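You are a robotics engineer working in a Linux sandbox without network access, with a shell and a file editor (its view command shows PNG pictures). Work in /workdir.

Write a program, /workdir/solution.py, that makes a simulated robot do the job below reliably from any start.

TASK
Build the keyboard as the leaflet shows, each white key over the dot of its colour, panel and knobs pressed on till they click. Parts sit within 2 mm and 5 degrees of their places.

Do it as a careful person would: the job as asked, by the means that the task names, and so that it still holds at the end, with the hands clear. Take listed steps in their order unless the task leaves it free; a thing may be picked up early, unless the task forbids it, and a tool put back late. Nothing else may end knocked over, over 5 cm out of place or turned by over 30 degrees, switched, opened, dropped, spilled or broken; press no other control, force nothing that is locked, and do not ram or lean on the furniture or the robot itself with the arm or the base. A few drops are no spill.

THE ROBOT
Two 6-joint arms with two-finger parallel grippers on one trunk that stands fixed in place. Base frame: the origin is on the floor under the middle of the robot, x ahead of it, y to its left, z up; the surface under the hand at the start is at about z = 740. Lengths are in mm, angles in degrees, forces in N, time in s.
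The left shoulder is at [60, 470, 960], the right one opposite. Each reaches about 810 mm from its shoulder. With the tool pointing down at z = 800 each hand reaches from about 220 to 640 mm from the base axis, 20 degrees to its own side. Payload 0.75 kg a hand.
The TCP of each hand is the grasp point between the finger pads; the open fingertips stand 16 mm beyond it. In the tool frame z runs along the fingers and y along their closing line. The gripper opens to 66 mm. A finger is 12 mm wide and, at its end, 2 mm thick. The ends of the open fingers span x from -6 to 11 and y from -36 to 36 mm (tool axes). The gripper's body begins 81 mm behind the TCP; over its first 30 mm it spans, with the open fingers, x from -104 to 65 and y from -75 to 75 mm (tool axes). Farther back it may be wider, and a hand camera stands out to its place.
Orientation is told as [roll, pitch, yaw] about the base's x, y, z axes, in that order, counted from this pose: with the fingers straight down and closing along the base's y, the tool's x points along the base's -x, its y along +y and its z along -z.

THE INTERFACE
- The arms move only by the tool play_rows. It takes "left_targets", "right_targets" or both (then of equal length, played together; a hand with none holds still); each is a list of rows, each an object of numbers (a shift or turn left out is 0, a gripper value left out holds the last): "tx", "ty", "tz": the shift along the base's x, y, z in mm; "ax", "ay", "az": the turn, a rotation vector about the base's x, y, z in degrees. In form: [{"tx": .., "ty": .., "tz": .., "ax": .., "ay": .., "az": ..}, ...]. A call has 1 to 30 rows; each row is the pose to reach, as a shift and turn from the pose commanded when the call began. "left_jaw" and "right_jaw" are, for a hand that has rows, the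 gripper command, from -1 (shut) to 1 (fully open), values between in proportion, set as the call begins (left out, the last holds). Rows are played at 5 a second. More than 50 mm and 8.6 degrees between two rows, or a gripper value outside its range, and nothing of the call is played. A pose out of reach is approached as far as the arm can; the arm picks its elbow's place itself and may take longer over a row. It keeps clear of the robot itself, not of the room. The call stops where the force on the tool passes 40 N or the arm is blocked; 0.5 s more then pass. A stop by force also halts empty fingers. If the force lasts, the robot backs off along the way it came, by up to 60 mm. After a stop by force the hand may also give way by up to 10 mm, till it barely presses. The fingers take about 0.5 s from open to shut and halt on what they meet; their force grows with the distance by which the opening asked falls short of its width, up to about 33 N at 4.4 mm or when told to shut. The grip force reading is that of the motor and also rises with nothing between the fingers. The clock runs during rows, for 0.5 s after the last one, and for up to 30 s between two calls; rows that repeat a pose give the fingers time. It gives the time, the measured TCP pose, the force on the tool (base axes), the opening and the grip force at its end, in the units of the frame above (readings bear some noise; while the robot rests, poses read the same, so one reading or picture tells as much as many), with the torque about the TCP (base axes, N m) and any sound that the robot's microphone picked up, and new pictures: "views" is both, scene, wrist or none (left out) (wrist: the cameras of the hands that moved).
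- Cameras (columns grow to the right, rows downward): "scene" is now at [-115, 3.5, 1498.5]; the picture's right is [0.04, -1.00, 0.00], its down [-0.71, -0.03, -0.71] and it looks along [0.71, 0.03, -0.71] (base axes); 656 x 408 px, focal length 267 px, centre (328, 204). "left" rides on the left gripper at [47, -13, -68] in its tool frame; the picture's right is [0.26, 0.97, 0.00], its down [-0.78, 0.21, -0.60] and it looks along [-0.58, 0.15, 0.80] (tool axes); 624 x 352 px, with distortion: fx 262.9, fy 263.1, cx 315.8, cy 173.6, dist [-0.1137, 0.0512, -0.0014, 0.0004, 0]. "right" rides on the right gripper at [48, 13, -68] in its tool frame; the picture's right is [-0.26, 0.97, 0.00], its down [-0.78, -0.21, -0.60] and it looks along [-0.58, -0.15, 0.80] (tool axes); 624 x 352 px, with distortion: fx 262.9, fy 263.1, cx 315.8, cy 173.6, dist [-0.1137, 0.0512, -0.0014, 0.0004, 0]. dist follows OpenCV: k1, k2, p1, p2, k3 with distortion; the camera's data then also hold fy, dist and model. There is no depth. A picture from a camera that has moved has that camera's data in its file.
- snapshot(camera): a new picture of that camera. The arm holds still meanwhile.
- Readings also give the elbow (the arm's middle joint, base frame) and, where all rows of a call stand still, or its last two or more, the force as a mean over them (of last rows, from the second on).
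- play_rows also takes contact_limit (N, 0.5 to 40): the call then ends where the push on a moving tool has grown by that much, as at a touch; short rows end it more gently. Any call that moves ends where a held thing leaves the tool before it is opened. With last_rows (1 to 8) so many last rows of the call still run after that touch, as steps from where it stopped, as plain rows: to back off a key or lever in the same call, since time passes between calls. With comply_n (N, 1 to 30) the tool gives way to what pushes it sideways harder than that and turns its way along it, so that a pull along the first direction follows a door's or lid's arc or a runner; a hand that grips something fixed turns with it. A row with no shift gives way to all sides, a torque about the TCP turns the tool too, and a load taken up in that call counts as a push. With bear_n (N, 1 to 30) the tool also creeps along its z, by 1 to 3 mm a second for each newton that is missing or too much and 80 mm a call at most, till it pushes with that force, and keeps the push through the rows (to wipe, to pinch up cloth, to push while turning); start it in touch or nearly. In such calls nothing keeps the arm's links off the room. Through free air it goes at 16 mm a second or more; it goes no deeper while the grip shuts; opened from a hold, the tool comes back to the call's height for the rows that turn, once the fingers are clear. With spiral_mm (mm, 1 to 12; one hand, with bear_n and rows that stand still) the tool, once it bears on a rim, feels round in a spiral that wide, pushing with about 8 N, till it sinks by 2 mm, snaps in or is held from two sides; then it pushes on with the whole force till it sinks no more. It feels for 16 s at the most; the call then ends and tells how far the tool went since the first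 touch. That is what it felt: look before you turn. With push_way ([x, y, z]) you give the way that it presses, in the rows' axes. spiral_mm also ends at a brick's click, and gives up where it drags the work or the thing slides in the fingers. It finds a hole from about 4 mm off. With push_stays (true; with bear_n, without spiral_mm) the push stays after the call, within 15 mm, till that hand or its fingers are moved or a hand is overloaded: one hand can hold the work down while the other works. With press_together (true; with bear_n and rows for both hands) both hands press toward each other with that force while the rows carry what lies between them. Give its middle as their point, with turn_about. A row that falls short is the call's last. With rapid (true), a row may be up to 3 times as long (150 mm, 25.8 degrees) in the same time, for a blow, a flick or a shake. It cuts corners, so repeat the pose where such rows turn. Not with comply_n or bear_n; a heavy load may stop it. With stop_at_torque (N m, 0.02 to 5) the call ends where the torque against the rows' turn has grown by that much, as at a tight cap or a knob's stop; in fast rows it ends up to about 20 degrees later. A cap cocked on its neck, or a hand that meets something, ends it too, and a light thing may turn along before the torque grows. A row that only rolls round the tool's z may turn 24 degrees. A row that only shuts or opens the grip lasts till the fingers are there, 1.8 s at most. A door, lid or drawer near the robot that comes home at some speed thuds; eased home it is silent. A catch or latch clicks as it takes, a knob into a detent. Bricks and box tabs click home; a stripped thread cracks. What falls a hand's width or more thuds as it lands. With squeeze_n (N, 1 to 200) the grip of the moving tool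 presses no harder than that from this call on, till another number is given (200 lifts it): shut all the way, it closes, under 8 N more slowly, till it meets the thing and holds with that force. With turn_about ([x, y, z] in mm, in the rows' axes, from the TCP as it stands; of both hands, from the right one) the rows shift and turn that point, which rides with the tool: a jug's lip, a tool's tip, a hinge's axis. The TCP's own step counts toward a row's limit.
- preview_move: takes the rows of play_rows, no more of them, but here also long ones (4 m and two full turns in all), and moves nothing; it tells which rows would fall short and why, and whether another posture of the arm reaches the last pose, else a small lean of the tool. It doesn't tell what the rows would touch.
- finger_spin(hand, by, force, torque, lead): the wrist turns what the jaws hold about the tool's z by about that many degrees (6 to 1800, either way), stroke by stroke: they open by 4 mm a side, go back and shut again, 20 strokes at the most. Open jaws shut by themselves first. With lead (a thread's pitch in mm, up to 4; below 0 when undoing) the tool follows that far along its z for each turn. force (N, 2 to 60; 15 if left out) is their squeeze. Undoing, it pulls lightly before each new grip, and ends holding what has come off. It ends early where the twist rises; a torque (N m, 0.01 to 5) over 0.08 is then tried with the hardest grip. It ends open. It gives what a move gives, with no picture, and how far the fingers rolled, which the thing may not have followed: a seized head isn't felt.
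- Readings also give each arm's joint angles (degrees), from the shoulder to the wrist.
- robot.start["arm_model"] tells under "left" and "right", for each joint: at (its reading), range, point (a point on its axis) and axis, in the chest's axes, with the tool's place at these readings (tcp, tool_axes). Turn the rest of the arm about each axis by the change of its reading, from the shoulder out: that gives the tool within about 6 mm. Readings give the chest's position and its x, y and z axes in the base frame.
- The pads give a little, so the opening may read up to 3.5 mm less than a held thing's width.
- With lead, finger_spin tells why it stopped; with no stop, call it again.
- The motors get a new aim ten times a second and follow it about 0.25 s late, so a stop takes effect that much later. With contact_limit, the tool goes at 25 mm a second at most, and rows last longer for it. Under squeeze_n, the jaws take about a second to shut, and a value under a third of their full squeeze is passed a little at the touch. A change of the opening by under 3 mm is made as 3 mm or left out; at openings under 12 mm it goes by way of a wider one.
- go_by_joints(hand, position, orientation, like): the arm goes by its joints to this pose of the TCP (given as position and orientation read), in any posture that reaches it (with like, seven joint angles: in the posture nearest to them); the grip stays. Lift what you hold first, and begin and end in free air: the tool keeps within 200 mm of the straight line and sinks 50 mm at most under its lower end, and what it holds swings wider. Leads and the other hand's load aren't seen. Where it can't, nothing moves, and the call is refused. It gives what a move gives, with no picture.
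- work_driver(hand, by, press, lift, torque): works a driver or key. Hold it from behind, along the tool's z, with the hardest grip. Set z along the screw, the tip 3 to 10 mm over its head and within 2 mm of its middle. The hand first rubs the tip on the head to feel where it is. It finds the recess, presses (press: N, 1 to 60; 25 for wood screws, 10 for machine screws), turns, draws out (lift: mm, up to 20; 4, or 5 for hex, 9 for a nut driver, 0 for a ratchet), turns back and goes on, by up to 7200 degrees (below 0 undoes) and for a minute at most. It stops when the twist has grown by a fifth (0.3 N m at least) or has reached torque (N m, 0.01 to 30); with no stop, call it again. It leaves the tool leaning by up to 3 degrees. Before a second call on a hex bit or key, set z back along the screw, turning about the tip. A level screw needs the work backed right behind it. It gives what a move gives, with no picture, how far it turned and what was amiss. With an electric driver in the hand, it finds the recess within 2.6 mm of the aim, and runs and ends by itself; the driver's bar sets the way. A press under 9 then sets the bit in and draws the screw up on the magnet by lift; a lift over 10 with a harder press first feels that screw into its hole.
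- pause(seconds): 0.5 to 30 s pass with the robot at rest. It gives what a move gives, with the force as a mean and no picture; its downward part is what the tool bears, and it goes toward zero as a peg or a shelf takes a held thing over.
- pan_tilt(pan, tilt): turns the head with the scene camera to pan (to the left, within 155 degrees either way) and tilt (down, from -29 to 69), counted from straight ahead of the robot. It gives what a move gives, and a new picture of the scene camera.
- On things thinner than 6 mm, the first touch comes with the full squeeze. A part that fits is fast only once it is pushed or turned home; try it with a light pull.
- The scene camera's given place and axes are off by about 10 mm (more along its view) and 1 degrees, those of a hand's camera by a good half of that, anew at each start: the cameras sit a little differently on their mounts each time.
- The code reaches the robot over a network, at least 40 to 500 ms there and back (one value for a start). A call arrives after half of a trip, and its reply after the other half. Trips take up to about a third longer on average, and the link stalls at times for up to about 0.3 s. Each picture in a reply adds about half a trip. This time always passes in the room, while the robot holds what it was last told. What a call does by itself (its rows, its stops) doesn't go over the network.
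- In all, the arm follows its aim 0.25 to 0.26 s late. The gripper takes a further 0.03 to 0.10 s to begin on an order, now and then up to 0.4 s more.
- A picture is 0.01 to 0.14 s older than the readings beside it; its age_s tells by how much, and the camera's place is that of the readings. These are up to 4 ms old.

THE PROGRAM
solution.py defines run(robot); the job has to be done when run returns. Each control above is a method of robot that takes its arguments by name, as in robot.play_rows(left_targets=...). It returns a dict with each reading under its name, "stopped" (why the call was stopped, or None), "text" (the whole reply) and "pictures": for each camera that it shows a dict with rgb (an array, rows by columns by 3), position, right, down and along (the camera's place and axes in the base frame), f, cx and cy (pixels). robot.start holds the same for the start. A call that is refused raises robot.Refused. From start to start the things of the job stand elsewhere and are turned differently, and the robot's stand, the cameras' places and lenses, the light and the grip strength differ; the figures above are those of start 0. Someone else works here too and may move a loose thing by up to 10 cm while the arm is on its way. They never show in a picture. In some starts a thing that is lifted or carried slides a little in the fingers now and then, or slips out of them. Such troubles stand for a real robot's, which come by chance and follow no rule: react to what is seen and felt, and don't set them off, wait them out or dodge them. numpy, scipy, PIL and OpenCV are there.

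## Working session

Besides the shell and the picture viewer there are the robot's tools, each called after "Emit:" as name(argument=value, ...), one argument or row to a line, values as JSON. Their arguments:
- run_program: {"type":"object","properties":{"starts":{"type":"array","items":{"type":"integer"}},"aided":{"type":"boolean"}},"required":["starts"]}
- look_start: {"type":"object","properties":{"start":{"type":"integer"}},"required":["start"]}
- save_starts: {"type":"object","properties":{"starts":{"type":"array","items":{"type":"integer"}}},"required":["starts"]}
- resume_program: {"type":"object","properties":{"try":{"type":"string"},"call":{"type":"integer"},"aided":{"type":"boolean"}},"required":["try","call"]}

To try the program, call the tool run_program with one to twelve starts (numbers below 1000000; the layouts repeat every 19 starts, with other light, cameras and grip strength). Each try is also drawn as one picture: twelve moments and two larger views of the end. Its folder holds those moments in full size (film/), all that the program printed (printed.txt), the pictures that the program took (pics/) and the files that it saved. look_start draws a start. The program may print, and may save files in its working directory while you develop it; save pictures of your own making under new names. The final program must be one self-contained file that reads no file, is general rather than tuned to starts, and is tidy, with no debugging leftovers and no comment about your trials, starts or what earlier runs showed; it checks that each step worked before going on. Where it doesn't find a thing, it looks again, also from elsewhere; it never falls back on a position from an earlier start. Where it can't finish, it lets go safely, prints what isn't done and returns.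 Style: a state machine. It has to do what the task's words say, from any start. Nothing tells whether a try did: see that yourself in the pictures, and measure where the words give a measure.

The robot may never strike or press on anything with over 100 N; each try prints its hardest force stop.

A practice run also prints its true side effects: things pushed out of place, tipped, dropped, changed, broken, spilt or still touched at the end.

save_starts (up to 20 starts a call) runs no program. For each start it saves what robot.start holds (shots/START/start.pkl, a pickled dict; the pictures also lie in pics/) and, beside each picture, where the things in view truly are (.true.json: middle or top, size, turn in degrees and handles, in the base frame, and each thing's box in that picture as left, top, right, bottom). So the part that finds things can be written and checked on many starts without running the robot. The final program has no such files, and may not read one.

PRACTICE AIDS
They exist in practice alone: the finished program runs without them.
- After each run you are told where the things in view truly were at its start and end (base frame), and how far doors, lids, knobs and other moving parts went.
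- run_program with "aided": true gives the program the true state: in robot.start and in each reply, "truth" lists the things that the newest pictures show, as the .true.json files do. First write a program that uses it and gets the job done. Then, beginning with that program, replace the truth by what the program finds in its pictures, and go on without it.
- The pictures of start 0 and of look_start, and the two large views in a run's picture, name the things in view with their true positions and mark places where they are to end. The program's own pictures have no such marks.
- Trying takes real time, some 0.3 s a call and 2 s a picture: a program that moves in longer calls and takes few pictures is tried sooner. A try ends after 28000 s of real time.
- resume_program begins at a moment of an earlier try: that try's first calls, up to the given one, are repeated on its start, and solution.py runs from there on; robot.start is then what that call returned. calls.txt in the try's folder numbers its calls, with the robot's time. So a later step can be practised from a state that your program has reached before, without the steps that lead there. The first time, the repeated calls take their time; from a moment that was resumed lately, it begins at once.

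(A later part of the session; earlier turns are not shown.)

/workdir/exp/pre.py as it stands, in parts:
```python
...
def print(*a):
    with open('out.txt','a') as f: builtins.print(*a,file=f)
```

Emit:
run_program(
  starts=[212,213,214,215,219,222,223,226,227,229],
)

```text
start 212: the program ran to its end; ended at 1602 s after 580 calls; force stops 0; side effects: none; picture: runs/037_start212/film.png
truly, at the start (base frame, mm): red dot piano key middle [409.0, 243.0, 757.0], turned 80.0 degrees; black piano key middle [629.0, 21.0, 762.0], turned -32.0 degrees; orange dot piano key middle [405.0, -285.0, 757.0], turned -90.0 degrees; black piano key middle [537.0, 148.0, 762.0], turned -92.0 degrees; yellow dot piano key middle [330.0, 59.0, 757.0], turned 36.0 degrees; green dot piano key middle [505.0, -457.0, 748.0], turned 78.0 degrees; black piano key middle [537.0, 191.0, 762.0], turned -91.0 degrees; teal dot piano key middle [424.0, 336.0, 754.0], turned 142.0 degrees; black piano key middle [561.0, 253.0, 762.0], turned -176.0 degrees; blue dot piano key middle [348.0, -412.0, 757.0], turned -86.0 degrees; black piano key middle [575.0, 358.0, 753.0], turned 164.0 degrees; purple dot piano key middle [405.0, 165.0, 757.0], turned -87.0 degrees; pink dot piano key middle [405.0, -230.0, 757.0], turned -89.0 degrees; contact strip middle [630.0, -310.0, 761.0], turned -90.0 degrees; modulation wheel middle [544.0, -380.0, 771.0], turned -90.0 degrees; control panel middle [627.0, 190.0, 761.0], turned -90.0 degrees
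truly, at the end (base frame, mm): red dot piano key middle [473.0, -2.0, 777.0], turned -95.0 degrees; black piano key middle [490.0, -83.0, 782.0], turned -95.0 degrees; orange dot piano key middle [470.0, -25.0, 777.0], turned -95.0 degrees; black piano key middle [496.0, -14.0, 782.0], turned -96.0 degrees; yellow dot piano key middle [468.0, -49.0, 777.0], turned -96.0 degrees; green dot piano key middle [467.0, -72.0, 777.0], turned -95.0 degrees; black piano key middle [493.0, -42.0, 782.0], turned -95.0 degrees; teal dot piano key middle [464.0, -96.0, 777.0], turned -95.0 degrees; black piano key middle [488.0, -110.0, 782.0], turned -95.0 degrees; blue dot piano key middle [462.0, -119.0, 777.0], turned -95.0 degrees; black piano key middle [485.0, -137.0, 782.0], turned -95.0 degrees; purple dot piano key middle [460.0, -142.0, 777.0], turned -95.0 degrees; pink dot piano key middle [458.0, -166.0, 777.0], turned -95.0 degrees; modulation wheel middle [462.0, 40.0, 783.0], turned -95.0 degrees; control panel middle [535.0, -90.0, 791.0], turned -95.0 degrees; ribbed knob middle [539.0, -151.0, 805.0], turned 172.0 degrees
contact strip is in its place
red key is in its place
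orange key is in its place
yellow key is in its place
green key is in its place
teal key is in its place
blue key is in its place
purple key is in its place
pink key is in its place
black key 1 is in its place
black key 2 is in its place
black key 3 is in its place
black key 4 is in its place
black key 5 is in its place
wheel is in its place
panel has clicked home
knob 1 has clicked home
knob 2 has clicked home
knob 3 has clicked home

start 213: the program ran to its end; ended at 1642 s after 563 calls; force stops 0; side effects: none; picture: runs/037_start213/film.png
truly, at the start (base frame, mm): red dot piano key middle [405.0, 170.0, 757.0], turned -93.0 degrees; black piano key middle [632.0, -146.0, 762.0], turned -138.0 degrees; orange dot piano key middle [405.0, -335.0, 757.0], turned -90.0 degrees; black piano key middle [537.0, 98.0, 762.0], turned -92.0 degrees; yellow dot piano key middle [331.0, -15.0, 757.0], turned 30.0 degrees; green dot piano key middle [386.0, -523.0, 753.0], turned 160.0 degrees; black piano key middle [499.0, 161.0, 762.0], turned -166.0 degrees; teal dot piano key middle [431.0, 298.0, 754.0], turned -177.0 degrees; black piano key middle [548.0, 289.0, 753.0], turned -97.0 degrees; blue dot piano key middle [405.0, -390.0, 757.0], turned -90.0 degrees; black piano key middle [537.0, 227.0, 762.0], turned -92.0 degrees; purple dot piano key middle [405.0, 115.0, 757.0], turned -87.0 degrees; pink dot piano key middle [405.0, -280.0, 757.0], turned -89.0 degrees; contact strip middle [630.0, -360.0, 761.0], turned -90.0 degrees; modulation wheel middle [544.0, -430.0, 771.0], turned -90.0 degrees; control panel middle [627.0, 140.0, 761.0], turned -90.0 degrees
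truly, at the end (base frame, mm): red dot piano key middle [490.0, -50.0, 777.0], turned -90.0 degrees; black piano key middle [514.0, -59.0, 782.0], turned -90.0 degrees; orange dot piano key middle [490.0, -73.0, 777.0], turned -90.0 degrees; black piano key middle [514.0, -156.0, 782.0], turned -90.0 degrees; yellow dot piano key middle [489.0, -97.0, 777.0], turned -90.0 degrees; green dot piano key middle [490.0, -120.0, 777.0], turned -90.0 degrees; black piano key middle [514.0, -182.0, 782.0], turned -90.0 degrees; teal dot piano key middle [489.0, -144.0, 777.0], turned -90.0 degrees; black piano key middle [514.0, -87.0, 782.0], turned -90.0 degrees; blue dot piano key middle [489.0, -167.0, 777.0], turned -90.0 degrees; black piano key middle [514.0, -128.0, 782.0], turned -90.0 degrees; purple dot piano key middle [489.0, -191.0, 777.0], turned -90.0 degrees; pink dot piano key middle [489.0, -214.0, 777.0], turned -90.0 degrees; modulation wheel middle [475.0, -10.0, 783.0], turned -90.0 degrees; control panel middle [560.0, -132.0, 791.0], turned -90.0 degrees; ribbed knob middle [569.0, -72.0, 805.0], turned -102.0 degrees
contact strip is in its place
red key is in its place
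orange key is in its place
yellow key is in its place
green key is in its place
teal key is in its place
stopped: stopped in row 5 (right hand): the held thing left the tool; the commanded pose is now the measured one
blue key has slipped out of the fingers
blue key is in its place
purple key is in its place
pink key is in its place
black key 1 is in its place
black key 2 is in its place
black key 3 is in its place
black key 4 is in its place
black key 5 is in its place
wheel is in its place
panel has clicked home
knob 1 has clicked home
knob 2 has clicked home
knob 3 has clicked home

start 214: the program ran to its end; ended at 1516 s after 548 calls; force stops 0; side effects: none; picture: runs/037_start214/film.png
truly, at the start (base frame, mm): red dot piano key middle [405.0, 170.0, 757.0], turned -93.0 degrees; black piano key middle [350.0, -85.0, 762.0], turned -61.0 degrees; orange dot piano key middle [405.0, -335.0, 757.0], turned -90.0 degrees; black piano key middle [537.0, 98.0, 762.0], turned -92.0 degrees; yellow dot piano key middle [352.0, 68.0, 757.0], turned -91.0 degrees; green dot piano key middle [405.0, -445.0, 757.0], turned -89.0 degrees; black piano key middle [544.0, 308.0, 753.0], turned 25.0 degrees; teal dot piano key middle [405.0, 225.0, 757.0], turned -93.0 degrees; black piano key middle [549.0, 195.0, 762.0], turned -39.0 degrees; blue dot piano key middle [357.0, -397.0, 757.0], turned -92.0 degrees; black piano key middle [390.0, 330.0, 753.0], turned -47.0 degrees; purple dot piano key middle [405.0, 115.0, 757.0], turned -87.0 degrees; pink dot piano key middle [405.0, -280.0, 757.0], turned -89.0 degrees; contact strip middle [630.0, -360.0, 761.0], turned -90.0 degrees; modulation wheel middle [544.0, -430.0, 771.0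], turned -90.0 degrees; control panel middle [627.0, 140.0, 761.0], turned -90.0 degrees
truly, at the end (base frame, mm): red dot piano key middle [489.0, -48.0, 777.0], turned -90.0 degrees; black piano key middle [514.0, -58.0, 782.0], turned -90.0 degrees; orange dot piano key middle [489.0, -71.0, 777.0], turned -90.0 degrees; black piano key middle [514.0, -127.0, 782.0], turned -90.0 degrees; yellow dot piano key middle [490.0, -95.0, 777.0], turned -90.0 degrees; green dot piano key middle [490.0, -118.0, 777.0], turned -90.0 degrees; black piano key middle [514.0, -153.0, 782.0], turned -90.0 degrees; teal dot piano key middle [489.0, -142.0, 777.0], turned -90.0 degrees; black piano key middle [515.0, -85.0, 782.0], turned -90.0 degrees; blue dot piano key middle [489.0, -166.0, 777.0], turned -90.0 degrees; black piano key middle [514.0, -180.0, 782.0], turned -90.0 degrees; purple dot piano key middle [489.0, -189.0, 777.0], turned -90.0 degrees; pink dot piano key middle [489.0, -213.0, 777.0], turned -90.0 degrees; modulation wheel middle [475.0, -8.0, 783.0], turned -90.0 degrees; control panel middle [559.0, -130.0, 791.0], turned -90.0 degrees; ribbed knob middle [569.0, -190.0, 805.0], turned 152.0 degrees
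contact strip is in its place
red key is in its place
orange key is in its place
yellow key is in its place
green key is in its place
teal key is in its place
blue key is in its place
purple key is in its place
stopped: stopped in row 4 (right hand): the held thing left the tool; the commanded pose is now the measured one
pink key has slipped out of the fingers
pink key is in its place
black key 1 is in its place
black key 2 is in its place
black key 3 is in its place
black key 4 is in its place
black key 5 is in its place
wheel is in its place
panel has clicked home
knob 1 has clicked home
knob 2 has clicked home
knob 3 has clicked home

start 215: the program ran to its end; ended at 1664 s after 535 calls; force stops 0; side effects: none; picture: runs/037_start215/film.png
truly, at the start (base frame, mm): red dot piano key middle [355.0, 170.0, 757.0], turned -93.0 degrees; black piano key middle [305.0, -16.0, 762.0], turned 176.0 degrees; orange dot piano key middle [355.0, -335.0, 757.0], turned -90.0 degrees; black piano key middle [487.0, 98.0, 762.0], turned -92.0 degrees; yellow dot piano key middle [355.0, 60.0, 757.0], turned -87.0 degrees; green dot piano key middle [380.0, -465.0, 757.0], turned 105.0 degrees; black piano key middle [487.0, 141.0, 762.0], turned -91.0 degrees; teal dot piano key middle [350.0, 258.0, 757.0], turned -143.0 degrees; black piano key middle [458.0, 243.0, 762.0], turned 98.0 degrees; blue dot piano key middle [355.0, -390.0, 757.0], turned -90.0 degrees; black piano key middle [501.0, 338.0, 753.0], turned -118.0 degrees; purple dot piano key middle [355.0, 115.0, 757.0], turned -87.0 degrees; pink dot piano key middle [503.0, -326.0, 757.0], turned -154.0 degrees; contact strip middle [580.0, -360.0, 761.0], turned -90.0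 degrees; modulation wheel middle [494.0, -430.0, 771.0], turned -90.0 degrees; control panel middle [577.0, 140.0, 761.0], turned -90.0 degrees
truly, at the end (base frame, mm): red dot piano key middle [439.0, -50.0, 777.0], turned -90.0 degrees; black piano key middle [464.0, -59.0, 782.0], turned -89.0 degrees; orange dot piano key middle [439.0, -74.0, 777.0], turned -90.0 degrees; black piano key middle [464.0, -183.0, 782.0], turned -90.0 degrees; yellow dot piano key middle [439.0, -97.0, 777.0], turned -90.0 degrees; green dot piano key middle [439.0, -121.0, 777.0], turned -90.0 degrees; black piano key middle [464.0, -156.0, 782.0], turned -90.0 degrees; teal dot piano key middle [439.0, -144.0, 777.0], turned -90.0 degrees; black piano key middle [464.0, -87.0, 782.0], turned -90.0 degrees; blue dot piano key middle [439.0, -168.0, 777.0], turned -90.0 degrees; black piano key middle [464.0, -129.0, 782.0], turned -90.0 degrees; purple dot piano key middle [439.0, -191.0, 777.0], turned -90.0 degrees; pink dot piano key middle [440.0, -215.0, 777.0], turned -90.0 degrees; modulation wheel middle [425.0, -11.0, 783.0], turned -89.0 degrees; control panel middle [509.0, -132.0, 791.0], turned -90.0 degrees; ribbed knob middle [519.0, -72.0, 805.0], turned 105.0 degrees
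contact strip is in its place
red key is in its place
orange key is in its place
yellow key is in its place
green key is in its place
teal key is in its place
blue key is in its place
purple key is in its place
pink key is in its place
black key 1 is in its place
black key 2 is in its place
black key 3 is in its place
black key 4 is in its place
black key 5 is in its place
wheel is in its place
panel has clicked home
knob 1 has clicked home
knob 2 has clicked home
knob 3 has clicked home

start 219: the program ran to its end; ended at 1674 s after 586 calls; force stops 0; side effects: none; picture: runs/037_start219/film.png
truly, at the start (base frame, mm): red dot piano key middle [455.0, 170.0, 757.0], turned -93.0 degrees; black piano key middle [587.0, 55.0, 762.0], turned -88.0 degrees; orange dot piano key middle [482.0, -335.0, 757.0], turned 99.0 degrees; black piano key middle [587.0, 98.0, 762.0], turned -92.0 degrees; yellow dot piano key middle [426.0, -24.0, 757.0], turned 17.0 degrees; green dot piano key middle [488.0, -439.0, 757.0], turned 84.0 degrees; black piano key middle [587.0, 141.0, 762.0], turned -91.0 degrees; teal dot piano key middle [455.0, 225.0, 757.0], turned -93.0 degrees; black piano key middle [472.0, 313.0, 753.0], turned 48.0 degrees; blue dot piano key middle [541.0, -530.0, 748.0], turned 130.0 degrees; black piano key middle [571.0, 208.0, 762.0], turned 116.0 degrees; purple dot piano key middle [455.0, 115.0, 757.0], turned -87.0 degrees; pink dot piano key middle [455.0, -280.0, 757.0], turned -89.0 degrees; contact strip middle [680.0, -360.0, 761.0], turned -90.0 degrees; modulation wheel middle [594.0, -430.0, 771.0], turned -90.0 degrees; control panel middle [677.0, 140.0, 761.0], turned -90.0 degrees
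truly, at the end (base frame, mm): red dot piano key middle [539.0, -51.0, 777.0], turned -90.0 degrees; black piano key middle [563.0, -130.0, 782.0], turned -90.0 degrees; orange dot piano key middle [538.0, -75.0, 777.0], turned -90.0 degrees; black piano key middle [563.0, -89.0, 782.0], turned -90.0 degrees; yellow dot piano key middle [538.0, -98.0, 777.0], turned -90.0 degrees; green dot piano key middle [538.0, -122.0, 777.0], turned -90.0 degrees; black piano key middle [562.0, -184.0, 782.0], turned -90.0 degrees; teal dot piano key middle [538.0, -146.0, 777.0], turned -90.0 degrees; black piano key middle [563.0, -157.0, 782.0], turned -90.0 degrees; blue dot piano key middle [538.0, -169.0, 777.0], turned -90.0 degrees; black piano key middle [564.0, -61.0, 782.0], turned -90.0 degrees; purple dot piano key middle [538.0, -192.0, 777.0], turned -90.0 degrees; pink dot piano key middle [538.0, -216.0, 777.0], turned -90.0 degrees; modulation wheel middle [524.0, -11.0, 783.0], turned -90.0 degrees; control panel middle [608.0, -134.0, 791.0], turned -90.0 degrees; ribbed knob middle [618.0, -194.0, 805.0], turned 148.0 degrees
contact strip is in its place
red key is in its place
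orange key is in its place
yellow key is in its place
green key is in its place
teal key is in its place
blue key is in its place
purple key is in its place
pink key is in its place
black key 1 is in its place
black key 2 is in its place
black key 3 is in its place
black key 4 is in its place
black key 5 is in its place
wheel is in its place
panel has clicked home
knob 1 has clicked home
knob 2 has clicked home
knob 3 has clicked home

start 222: the program ran to its end; ended at 1768 s after 633 calls; force stops 0; side effects: none; picture: runs/037_start222/film.png
truly, at the start (base frame, mm): red dot piano key middle [405.0, 120.0, 757.0], turned -93.0 degrees; black piano key middle [340.0, -19.0, 762.0], turned 2.0 degrees; orange dot piano key middle [405.0, -385.0, 757.0], turned -90.0 degrees; black piano key middle [537.0, 48.0, 762.0], turned -92.0 degrees; yellow dot piano key middle [363.0, -164.0, 757.0], turned -22.0 degrees; green dot piano key middle [493.0, -498.0, 757.0], turned 179.0 degrees; black piano key middle [537.0, 91.0, 762.0], turned -91.0 degrees; teal dot piano key middle [396.0, 237.0, 748.0], turned 96.0 degrees; black piano key middle [429.0, 304.0, 753.0], turned 83.0 degrees; blue dot piano key middle [405.0, -440.0, 757.0], turned -90.0 degrees; black piano key middle [506.0, 228.0, 760.0], turned 26.0 degrees; purple dot piano key middle [405.0, 65.0, 757.0], turned -87.0 degrees; pink dot piano key middle [394.0, -552.0, 751.0], turned -89.0 degrees; contact strip middle [630.0, -410.0, 761.0], turned -90.0 degrees; modulation wheel middle [544.0, -480.0, 771.0], turned -90.0 degrees; control panel middle [627.0, 90.0, 761.0], turned -90.0 degrees
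truly, at the end (base frame, mm): red dot piano key middle [492.0, -99.0, 777.0], turned -90.0 degrees; black piano key middle [516.0, -109.0, 782.0], turned -90.0 degrees; orange dot piano key middle [491.0, -123.0, 777.0], turned -90.0 degrees; black piano key middle [515.0, -232.0, 782.0], turned -91.0 degrees; yellow dot piano key middle [491.0, -146.0, 777.0], turned -90.0 degrees; green dot piano key middle [491.0, -170.0, 777.0], turned -90.0 degrees; black piano key middle [516.0, -205.0, 782.0], turned -90.0 degrees; teal dot piano key middle [491.0, -193.0, 777.0], turned -90.0 degrees; black piano key middle [516.0, -178.0, 782.0], turned -90.0 degrees; blue dot piano key middle [491.0, -217.0, 777.0], turned -90.0 degrees; black piano key middle [516.0, -137.0, 782.0], turned -90.0 degrees; purple dot piano key middle [490.0, -241.0, 777.0], turned -90.0 degrees; pink dot piano key middle [491.0, -264.0, 777.0], turned -90.0 degrees; modulation wheel middle [478.0, -59.0, 783.0], turned -90.0 degrees; control panel middle [561.0, -182.0, 791.0], turned -90.0 degrees; ribbed knob middle [571.0, -182.0, 805.0], turned 82.0 degrees
contact strip is in its place
stopped: stopped in row 6 (right hand): the held thing left the tool; the commanded pose is now the measured one
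red key has slipped out of the fingers
red key is in its place
stopped: stopped in row 6 (right hand): the held thing left the tool; the commanded pose is now the measured one
orange key has slipped out of the fingers
orange key is in its place
yellow key is in its place
green key is in its place
teal key is in its place
blue key is in its place
purple key is in its place
pink key is in its place
black key 1 is in its place
black key 2 is in its place
black key 3 is in its place
black key 4 is in its place
black key 5 is in its place
wheel is in its place
panel has clicked home
knob 1 has clicked home
knob 2 has clicked home
knob 3 has clicked home

start 223: the program ran to its end; ended at 1508 s after 536 calls; force stops 0; side effects: none; picture: runs/037_start223/film.png
truly, at the start (base frame, mm): red dot piano key middle [423.0, 355.0, 757.0], turned -48.0 degrees; black piano key middle [537.0, 155.0, 762.0], turned -88.0 degrees; orange dot piano key middle [405.0, -235.0, 757.0], turned -90.0 degrees; black piano key middle [537.0, 198.0, 762.0], turned -92.0 degrees; yellow dot piano key middle [336.0, 116.0, 757.0], turned 47.0 degrees; green dot piano key middle [405.0, -345.0, 757.0], turned -89.0 degrees; black piano key middle [537.0, 241.0, 762.0], turned -91.0 degrees; teal dot piano key middle [599.0, 371.0, 752.0], turned 86.0 degrees; black piano key middle [537.0, 284.0, 762.0], turned -88.0 degrees; blue dot piano key middle [386.0, -426.0, 748.0], turned -75.0 degrees; black piano key middle [537.0, 327.0, 762.0], turned -92.0 degrees; purple dot piano key middle [405.0, 215.0, 757.0], turned -87.0 degrees; pink dot piano key middle [405.0, -180.0, 757.0], turned -89.0 degrees; contact strip middle [630.0, -260.0, 761.0], turned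 -90.0 degrees; modulation wheel middle [544.0, -330.0, 771.0], turned -90.0 degrees; control panel middle [627.0, 240.0, 761.0], turned -90.0 degrees
truly, at the end (base frame, mm): red dot piano key middle [489.0, 49.0, 777.0], turned -90.0 degrees; black piano key middle [514.0, 40.0, 782.0], turned -90.0 degrees; orange dot piano key middle [489.0, 26.0, 777.0], turned -90.0 degrees; black piano key middle [514.0, -57.0, 782.0], turned -90.0 degrees; yellow dot piano key middle [489.0, 3.0, 777.0], turned -90.0 degrees; green dot piano key middle [489.0, -21.0, 777.0], turned -90.0 degrees; black piano key middle [514.0, -84.0, 782.0], turned -90.0 degrees; teal dot piano key middle [489.0, -45.0, 777.0], turned -90.0 degrees; black piano key middle [514.0, 12.0, 782.0], turned -90.0 degrees; blue dot piano key middle [489.0, -68.0, 777.0], turned -90.0 degrees; black piano key middle [513.0, -30.0, 782.0], turned -90.0 degrees; purple dot piano key middle [489.0, -92.0, 777.0], turned -90.0 degrees; pink dot piano key middle [489.0, -115.0, 777.0], turned -90.0 degrees; modulation wheel middle [475.0, 88.0, 783.0], turned -90.0 degrees; control panel middle [559.0, -33.0, 791.0], turned -90.0 degrees; ribbed knob middle [569.0, -93.0, 805.0], turned 179.0 degrees
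contact strip is in its place
red key is in its place
orange key is in its place
yellow key is in its place
green key is in its place
teal key is in its place
blue key is in its place
purple key is in its place
pink key is in its place
black key 1 is in its place
black key 2 is in its place
black key 3 is in its place
black key 4 is in its place
black key 5 is in its place
wheel is in its place
panel has clicked home
knob 1 has clicked home
knob 2 has clicked home
knob 3 has clicked home

start 226: the program ran to its end; ended at 1571 s after 597 calls; force stops 0; side effects: none; picture: runs/037_start226/film.png
truly, at the start (base frame, mm): red dot piano key middle [447.0, 390.0, 748.0], turned 72.0 degrees; black piano key middle [355.0, 12.0, 762.0], turned -70.0 degrees; orange dot piano key middle [405.0, -285.0, 757.0], turned -90.0 degrees; black piano key middle [537.0, 148.0, 762.0], turned -92.0 degrees; yellow dot piano key middle [405.0, 110.0, 757.0], turned -87.0 degrees; green dot piano key middle [372.0, -445.0, 755.0], turned 121.0 degrees; black piano key middle [537.0, 191.0, 762.0], turned -91.0 degrees; teal dot piano key middle [380.0, 258.0, 757.0], turned 95.0 degrees; black piano key middle [607.0, 329.0, 746.0], turned 99.0 degrees; blue dot piano key middle [503.0, -279.0, 757.0], turned -168.0 degrees; black piano key middle [414.0, 209.0, 762.0], turned 106.0 degrees; purple dot piano key middle [405.0, 165.0, 757.0], turned -87.0 degrees; pink dot piano key middle [678.0, -348.0, 752.0], turned 2.0 degrees; contact strip middle [630.0, -310.0, 761.0], turned -90.0 degrees; modulation wheel middle [544.0, -380.0, 771.0], turned -90.0 degrees; control panel middle [627.0, 190.0, 761.0], turned -90.0 degrees
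truly, at the end (base frame, mm): red dot piano key middle [489.0, 0.0, 777.0], turned -90.0 degrees; black piano key middle [514.0, -79.0, 782.0], turned -90.0 degrees; orange dot piano key middle [489.0, -24.0, 777.0], turned -90.0 degrees; black piano key middle [514.0, -38.0, 782.0], turned -90.0 degrees; yellow dot piano key middle [489.0, -47.0, 777.0], turned -90.0 degrees; green dot piano key middle [490.0, -71.0, 777.0], turned -90.0 degrees; black piano key middle [513.0, -107.0, 782.0], turned -90.0 degrees; teal dot piano key middle [489.0, -94.0, 777.0], turned -90.0 degrees; black piano key middle [514.0, -133.0, 782.0], turned -90.0 degrees; blue dot piano key middle [489.0, -118.0, 777.0], turned -90.0 degrees; black piano key middle [514.0, -10.0, 782.0], turned -90.0 degrees; purple dot piano key middle [489.0, -141.0, 777.0], turned -90.0 degrees; pink dot piano key middle [489.0, -165.0, 777.0], turned -90.0 degrees; modulation wheel middle [475.0, 40.0, 783.0], turned -90.0 degrees; control panel middle [559.0, -83.0, 791.0], turned -90.0 degrees; ribbed knob middle [569.0, -83.0, 805.0], turned 15.0 degrees
contact strip is in its place
red key is in its place
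stopped: stopped in row 7 (right hand): the held thing left the tool; the commanded pose is now the measured one
orange key has slipped out of the fingers
orange key is in its place
yellow key is in its place
green key is in its place
teal key is in its place
blue key is in its place
purple key is in its place
pink key is in its place
black key 1 is in its place
black key 2 is in its place
black key 3 is in its place
black key 4 is in its place
black key 5 is in its place
wheel is in its place
panel has clicked home
knob 1 has clicked home
knob 2 has clicked home
knob 3 has clicked home

start 227: the program ran to its end; ended at 1564 s after 544 calls; force stops 0; side effects: none; picture: runs/037_start227/film.png
truly, at the start (base frame, mm): red dot piano key middle [341.0, 275.0, 757.0], turned 100.0 degrees; black piano key middle [487.0, 155.0, 762.0], turned -88.0 degrees; orange dot piano key middle [412.0, -242.0, 757.0], turned 101.0 degrees; black piano key middle [487.0, 198.0, 762.0], turned -92.0 degrees; yellow dot piano key middle [250.0, 118.0, 751.0], turned 176.0 degrees; green dot piano key middle [355.0, -345.0, 757.0], turned -89.0 degrees; black piano key middle [482.0, 434.0, 753.0], turned -89.0 degrees; teal dot piano key middle [355.0, 325.0, 757.0], turned -93.0 degrees; black piano key middle [535.0, 385.0, 753.0], turned -61.0 degrees; blue dot piano key middle [355.0, -290.0, 757.0], turned -90.0 degrees; black piano key middle [325.0, 387.0, 758.0], turned 48.0 degrees; purple dot piano key middle [355.0, 215.0, 757.0], turned -87.0 degrees; pink dot piano key middle [302.0, -172.0, 757.0], turned -170.0 degrees; contact strip middle [580.0, -260.0, 761.0], turned -90.0 degrees; modulation wheel middle [495.0, -330.0,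 771.0], turned -90.0 degrees; control panel middle [577.0, 240.0, 761.0], turned -90.0 degrees
truly, at the end (base frame, mm): red dot piano key middle [439.0, 47.0, 777.0], turned -90.0 degrees; black piano key middle [464.0, 38.0, 782.0], turned -90.0 degrees; orange dot piano key middle [439.0, 24.0, 777.0], turned -90.0 degrees; black piano key middle [464.0, 10.0, 782.0], turned -90.0 degrees; yellow dot piano key middle [439.0, 0.0, 777.0], turned -90.0 degrees; green dot piano key middle [439.0, -23.0, 777.0], turned -90.0 degrees; black piano key middle [464.0, -85.0, 782.0], turned -89.0 degrees; teal dot piano key middle [439.0, -46.0, 777.0], turned -90.0 degrees; black piano key middle [463.0, -58.0, 782.0], turned -90.0 degrees; blue dot piano key middle [438.0, -70.0, 777.0], turned -90.0 degrees; black piano key middle [463.0, -31.0, 782.0], turned -90.0 degrees; purple dot piano key middle [438.0, -94.0, 777.0], turned -90.0 degrees; pink dot piano key middle [439.0, -117.0, 777.0], turned -90.0 degrees; contact strip middle [463.0, -35.0, 763.0], turned -90.0 degrees; modulation wheel middle [425.0, 87.0, 783.0], turned -90.0 degrees; control panel middle [509.0, -35.0, 791.0], turned -90.0 degrees
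contact strip is in its place
red key is in its place
orange key is in its place
yellow key is in its place
green key is in its place
teal key is in its place
stopped: stopped in row 5 (right hand): the held thing left the tool; the commanded pose is now the measured one
blue key has slipped out of the fingers
blue key is in its place
purple key is in its place
stopped: stopped in row 5 (right hand): the held thing left the tool; the commanded pose is now the measured one
pink key has slipped out of the fingers
pink key is in its place
black key 1 is in its place
black key 2 is in its place
black key 3 is in its place
black key 4 is in its place
black key 5 is in its place
wheel is in its place
panel has clicked home
knob 1 has clicked home
knob 2 has clicked home
knob 3 has clicked home

start 229: the program ran to its end; ended at 1535 s after 551 calls; force stops 0; side effects: none; picture: runs/037_start229/film.png
truly, at the start (base frame, mm): red dot piano key middle [476.0, 393.0, 754.0], turned 173.0 degrees; black piano key middle [635.0, -22.0, 762.0], turned -155.0 degrees; orange dot piano key middle [355.0, -190.0, 757.0], turned -66.0 degrees; black piano key middle [537.0, 198.0, 762.0], turned -92.0 degrees; yellow dot piano key middle [335.0, 56.0, 757.0], turned 151.0 degrees; green dot piano key middle [415.0, -309.0, 757.0], turned 52.0 degrees; black piano key middle [537.0, 241.0, 762.0], turned -91.0 degrees; teal dot piano key middle [402.0, 409.0, 753.0], turned 3.0 degrees; black piano key middle [481.0, 294.0, 762.0], turned 94.0 degrees; blue dot piano key middle [526.0, -408.0, 748.0], turned 74.0 degrees; black piano key middle [594.0, 359.0, 762.0], turned -80.0 degrees; purple dot piano key middle [405.0, 215.0, 757.0], turned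 -87.0 degrees; pink dot piano key middle [383.0, -470.0, 748.0], turned -29.0 degrees; contact strip middle [630.0, -260.0, 761.0], turned -90.0 degrees; modulation wheel middle [545.0, -330.0, 771.0], turned -90.0 degrees; control panel middle [627.0, 240.0, 761.0], turned -90.0 degrees
truly, at the end (base frame, mm): red dot piano key middle [486.0, 46.0, 777.0], turned -90.0 degrees; black piano key middle [511.0, -59.0, 782.0], turned -90.0 degrees; orange dot piano key middle [486.0, 23.0, 777.0], turned -90.0 degrees; black piano key middle [511.0, 37.0, 782.0], turned -91.0 degrees; yellow dot piano key middle [486.0, -1.0, 777.0], turned -90.0 degrees; green dot piano key middle [486.0, -25.0, 777.0], turned -90.0 degrees; black piano key middle [511.0, 9.0, 782.0], turned -90.0 degrees; teal dot piano key middle [486.0, -48.0, 777.0], turned -90.0 degrees; black piano key middle [511.0, -33.0, 782.0], turned -91.0 degrees; blue dot piano key middle [486.0, -71.0, 777.0], turned -90.0 degrees; black piano key middle [511.0, -86.0, 782.0], turned -90.0 degrees; purple dot piano key middle [486.0, -95.0, 777.0], turned -90.0 degrees; pink dot piano key middle [486.0, -118.0, 777.0], turned -90.0 degrees; modulation wheel middle [472.0, 85.0, 783.0], turned -92.0 degrees; control panel middle [556.0, -36.0, 791.0], turned -90.0 degrees; ribbed knob middle [566.0, 24.0, 805.0], turned -158.0 degrees
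contact strip is in its place
red key is in its place
orange key is in its place
yellow key is in its place
green key is in its place
teal key is in its place
blue key is in its place
purple key is in its place
pink key is in its place
black key 1 is in its place
black key 2 is in its place
black key 3 is in its place
black key 4 is in its place
black key 5 is in its place
wheel is in its place
panel has clicked home
knob 1 has clicked home
knob 2 has clicked home
knob 3 has clicked home
```

```bash
cd /workdir; cp solution.py v/solution_037.py; cmp solution.py runs/037_start212/solution.py && echo same; python3 - <<'E'
import glob,cv2,numpy as np
tiles=[]
for d in sorted(glob.glob('runs/037_*')):
    p=sorted(glob.glob(d+'/film/*.png'))[-1]
    im=cv2.imread(p); h,w=im.shape[:2]
    im=im[int(h*.35):int(h*.75),int(w*.25):int(w*.8)]
    im=cv2.resize(im,(624,int(624*im.shape[0]/im.shape[1])),interpolation=cv2.INTER_CUBIC)
    cv2.putText(im,d[-3:],(5,25),0,0.8,(0,255,0),2)
    tiles.append(im)
tiles+= [np.zeros_like(tiles[0])]*2
cv2.imwrite('v/b.png',np.vstack([np.hstack(tiles[i:i+3]) for i in range(0,12,3)]))
# true end places: white keys red..pink, black keys, wheel, panel
E={212:([(473,-2),(470,-25),(468,-49),(467,-72),(464,-96),(462,-119),(460,-142),(458,-166)],[(490,-83),(496,-14),(493,-42),(488,-110),(485,-137)],(462,40),(535,-90)),
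213:([(490,-50),(490,-73),(489,-97),(490,-120),(489,-144),(489,-167),(489,-191),(489,-214)],[(514,-59),(514,-156),(514,-182),(514,-87),(514,-128)],(475,-10),(560,-132)),
214:([(489,-48),(489,-71),(490,-95),(490,-118),(489,-142),(489,-166),(489,-189),(489,-213)],[(514,-58),(514,-127),(514,-153),(515,-85),(514,-180)],(475,-8),(559,-130)),
215:([(439,-50),(439,-74),(439,-97),(439,-121),(439,-144),(439,-168),(439,-191),(440,-215)],[(464,-59),(464,-183),(464,-156),(464,-87),(464,-129)],(425,-11),(509,-132)),
219:([(539,-51),(538,-75),(538,-98),(538,-122),(538,-146),(538,-169),(538,-192),(538,-216)],[(563,-130),(563,-89),(562,-184),(563,-157),(564,-61)],(524,-11),(608,-134)),
222:([(492,-99),(491,-123),(491,-146),(491,-170),(491,-193),(491,-217),(490,-241),(491,-264)],[(516,-109),(515,-232),(516,-205),(516,-178),(516,-137)],(478,-59),(561,-182)),
223:([(489,49),(489,26),(489,3),(489,-21),(489,-45),(489,-68),(489,-92),(489,-115)],[(514,40),(514,-57),(514,-84),(514,12),(513,-30)],(475,88),(559,-33)),
226:([(489,0),(489,-24),(489,-47),(490,-71),(489,-94),(489,-118),(489,-141),(489,-165)],[(514,-79),(514,-38),(513,-107),(514,-133),(514,-10)],(475,40),(559,-83)),
227:([(439,47),(439,24),(439,0),(439,-23),(439,-46),(438,-70),(438,-94),(439,-117)],[(464,38),(464,10),(464,-85),(463,-58),(463,-31)],(425,87),(509,-35)),
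229:([(486,46),(486,23),(486,-1),(486,-25),(486,-48),(486,-71),(486,-95),(486,-118)],[(511,-59),(511,37),(511,9),(511,-33),(511,-86)],(472,85),(556,-36))}
M=np.array([(48.5,(3.5-i)*23.5) for i in range(8)]+[(73,y) for y in (72.85,44.65,3.36,-23.5,-50.36)]+[(33.7,122.3),(118.3,0)])
for k,(w,b,wh,p) in E.items():
    P=np.array(w+sorted(b,key=lambda q:-q[1])+[wh,p],float)
    a=(M-M.mean(0))@(1,1j); c=(P-P.mean(0))@(1,1j); r=(c*a.conj()).sum(); r/=abs(r)
    e=np.abs(c-a*r); print(k,'turn %.1f'%np.degrees(np.angle(r)),'worst %.1f mm (part %d)'%(e.max(),e.argmax()))
E
```

```text
same
212 turn -5.2 worst 0.9 mm (part 13)
213 turn -0.2 worst 0.7 mm (part 14)
214 turn -0.1 worst 1.1 mm (part 9)
215 turn 0.1 worst 1.1 mm (part 13)
219 turn -0.3 worst 0.9 mm (part 8)
222 turn -0.5 worst 1.0 mm (part 6)
223 turn -0.1 worst 1.3 mm (part 13)
226 turn -0.2 worst 1.0 mm (part 11)
227 turn -0.2 worst 0.8 mm (part 6)
229 turn -0.0 worst 1.3 mm (part 13)
```

View /workdir/v/b.png

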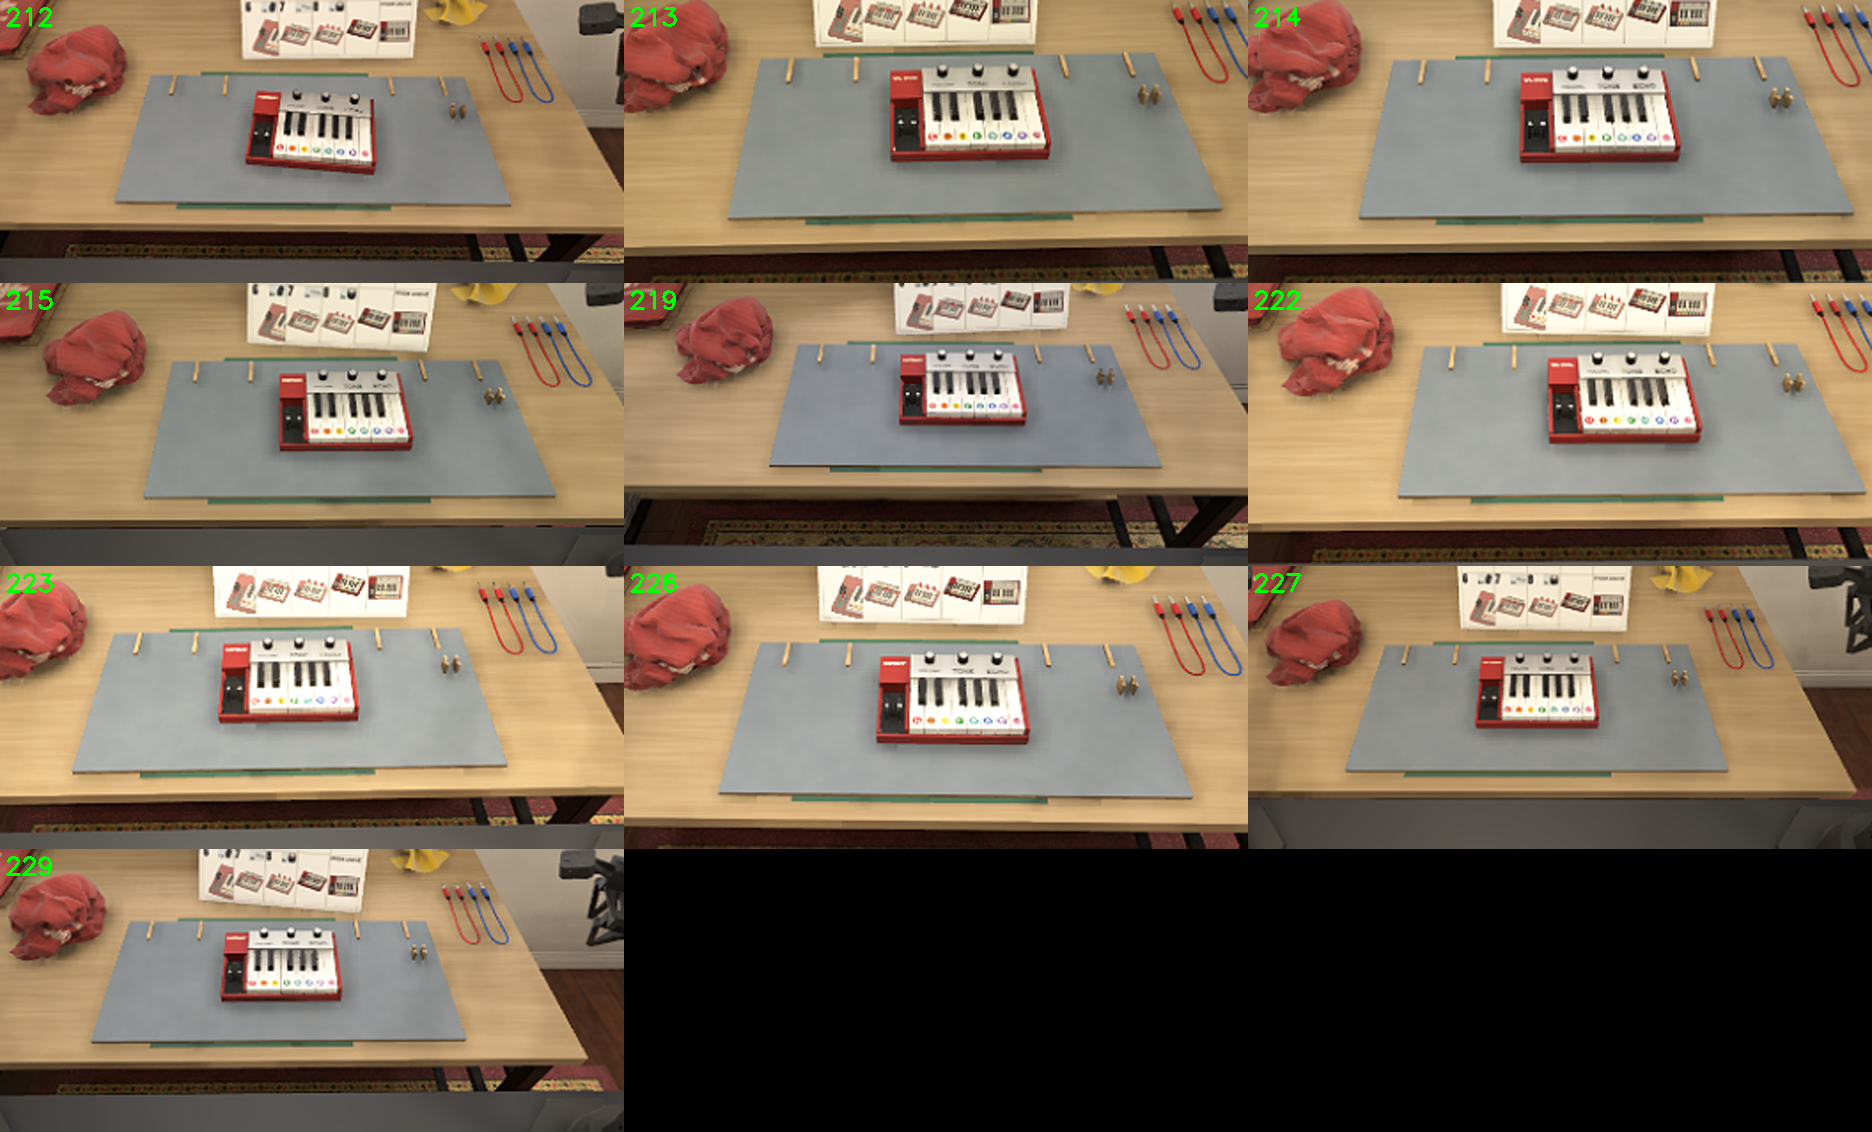

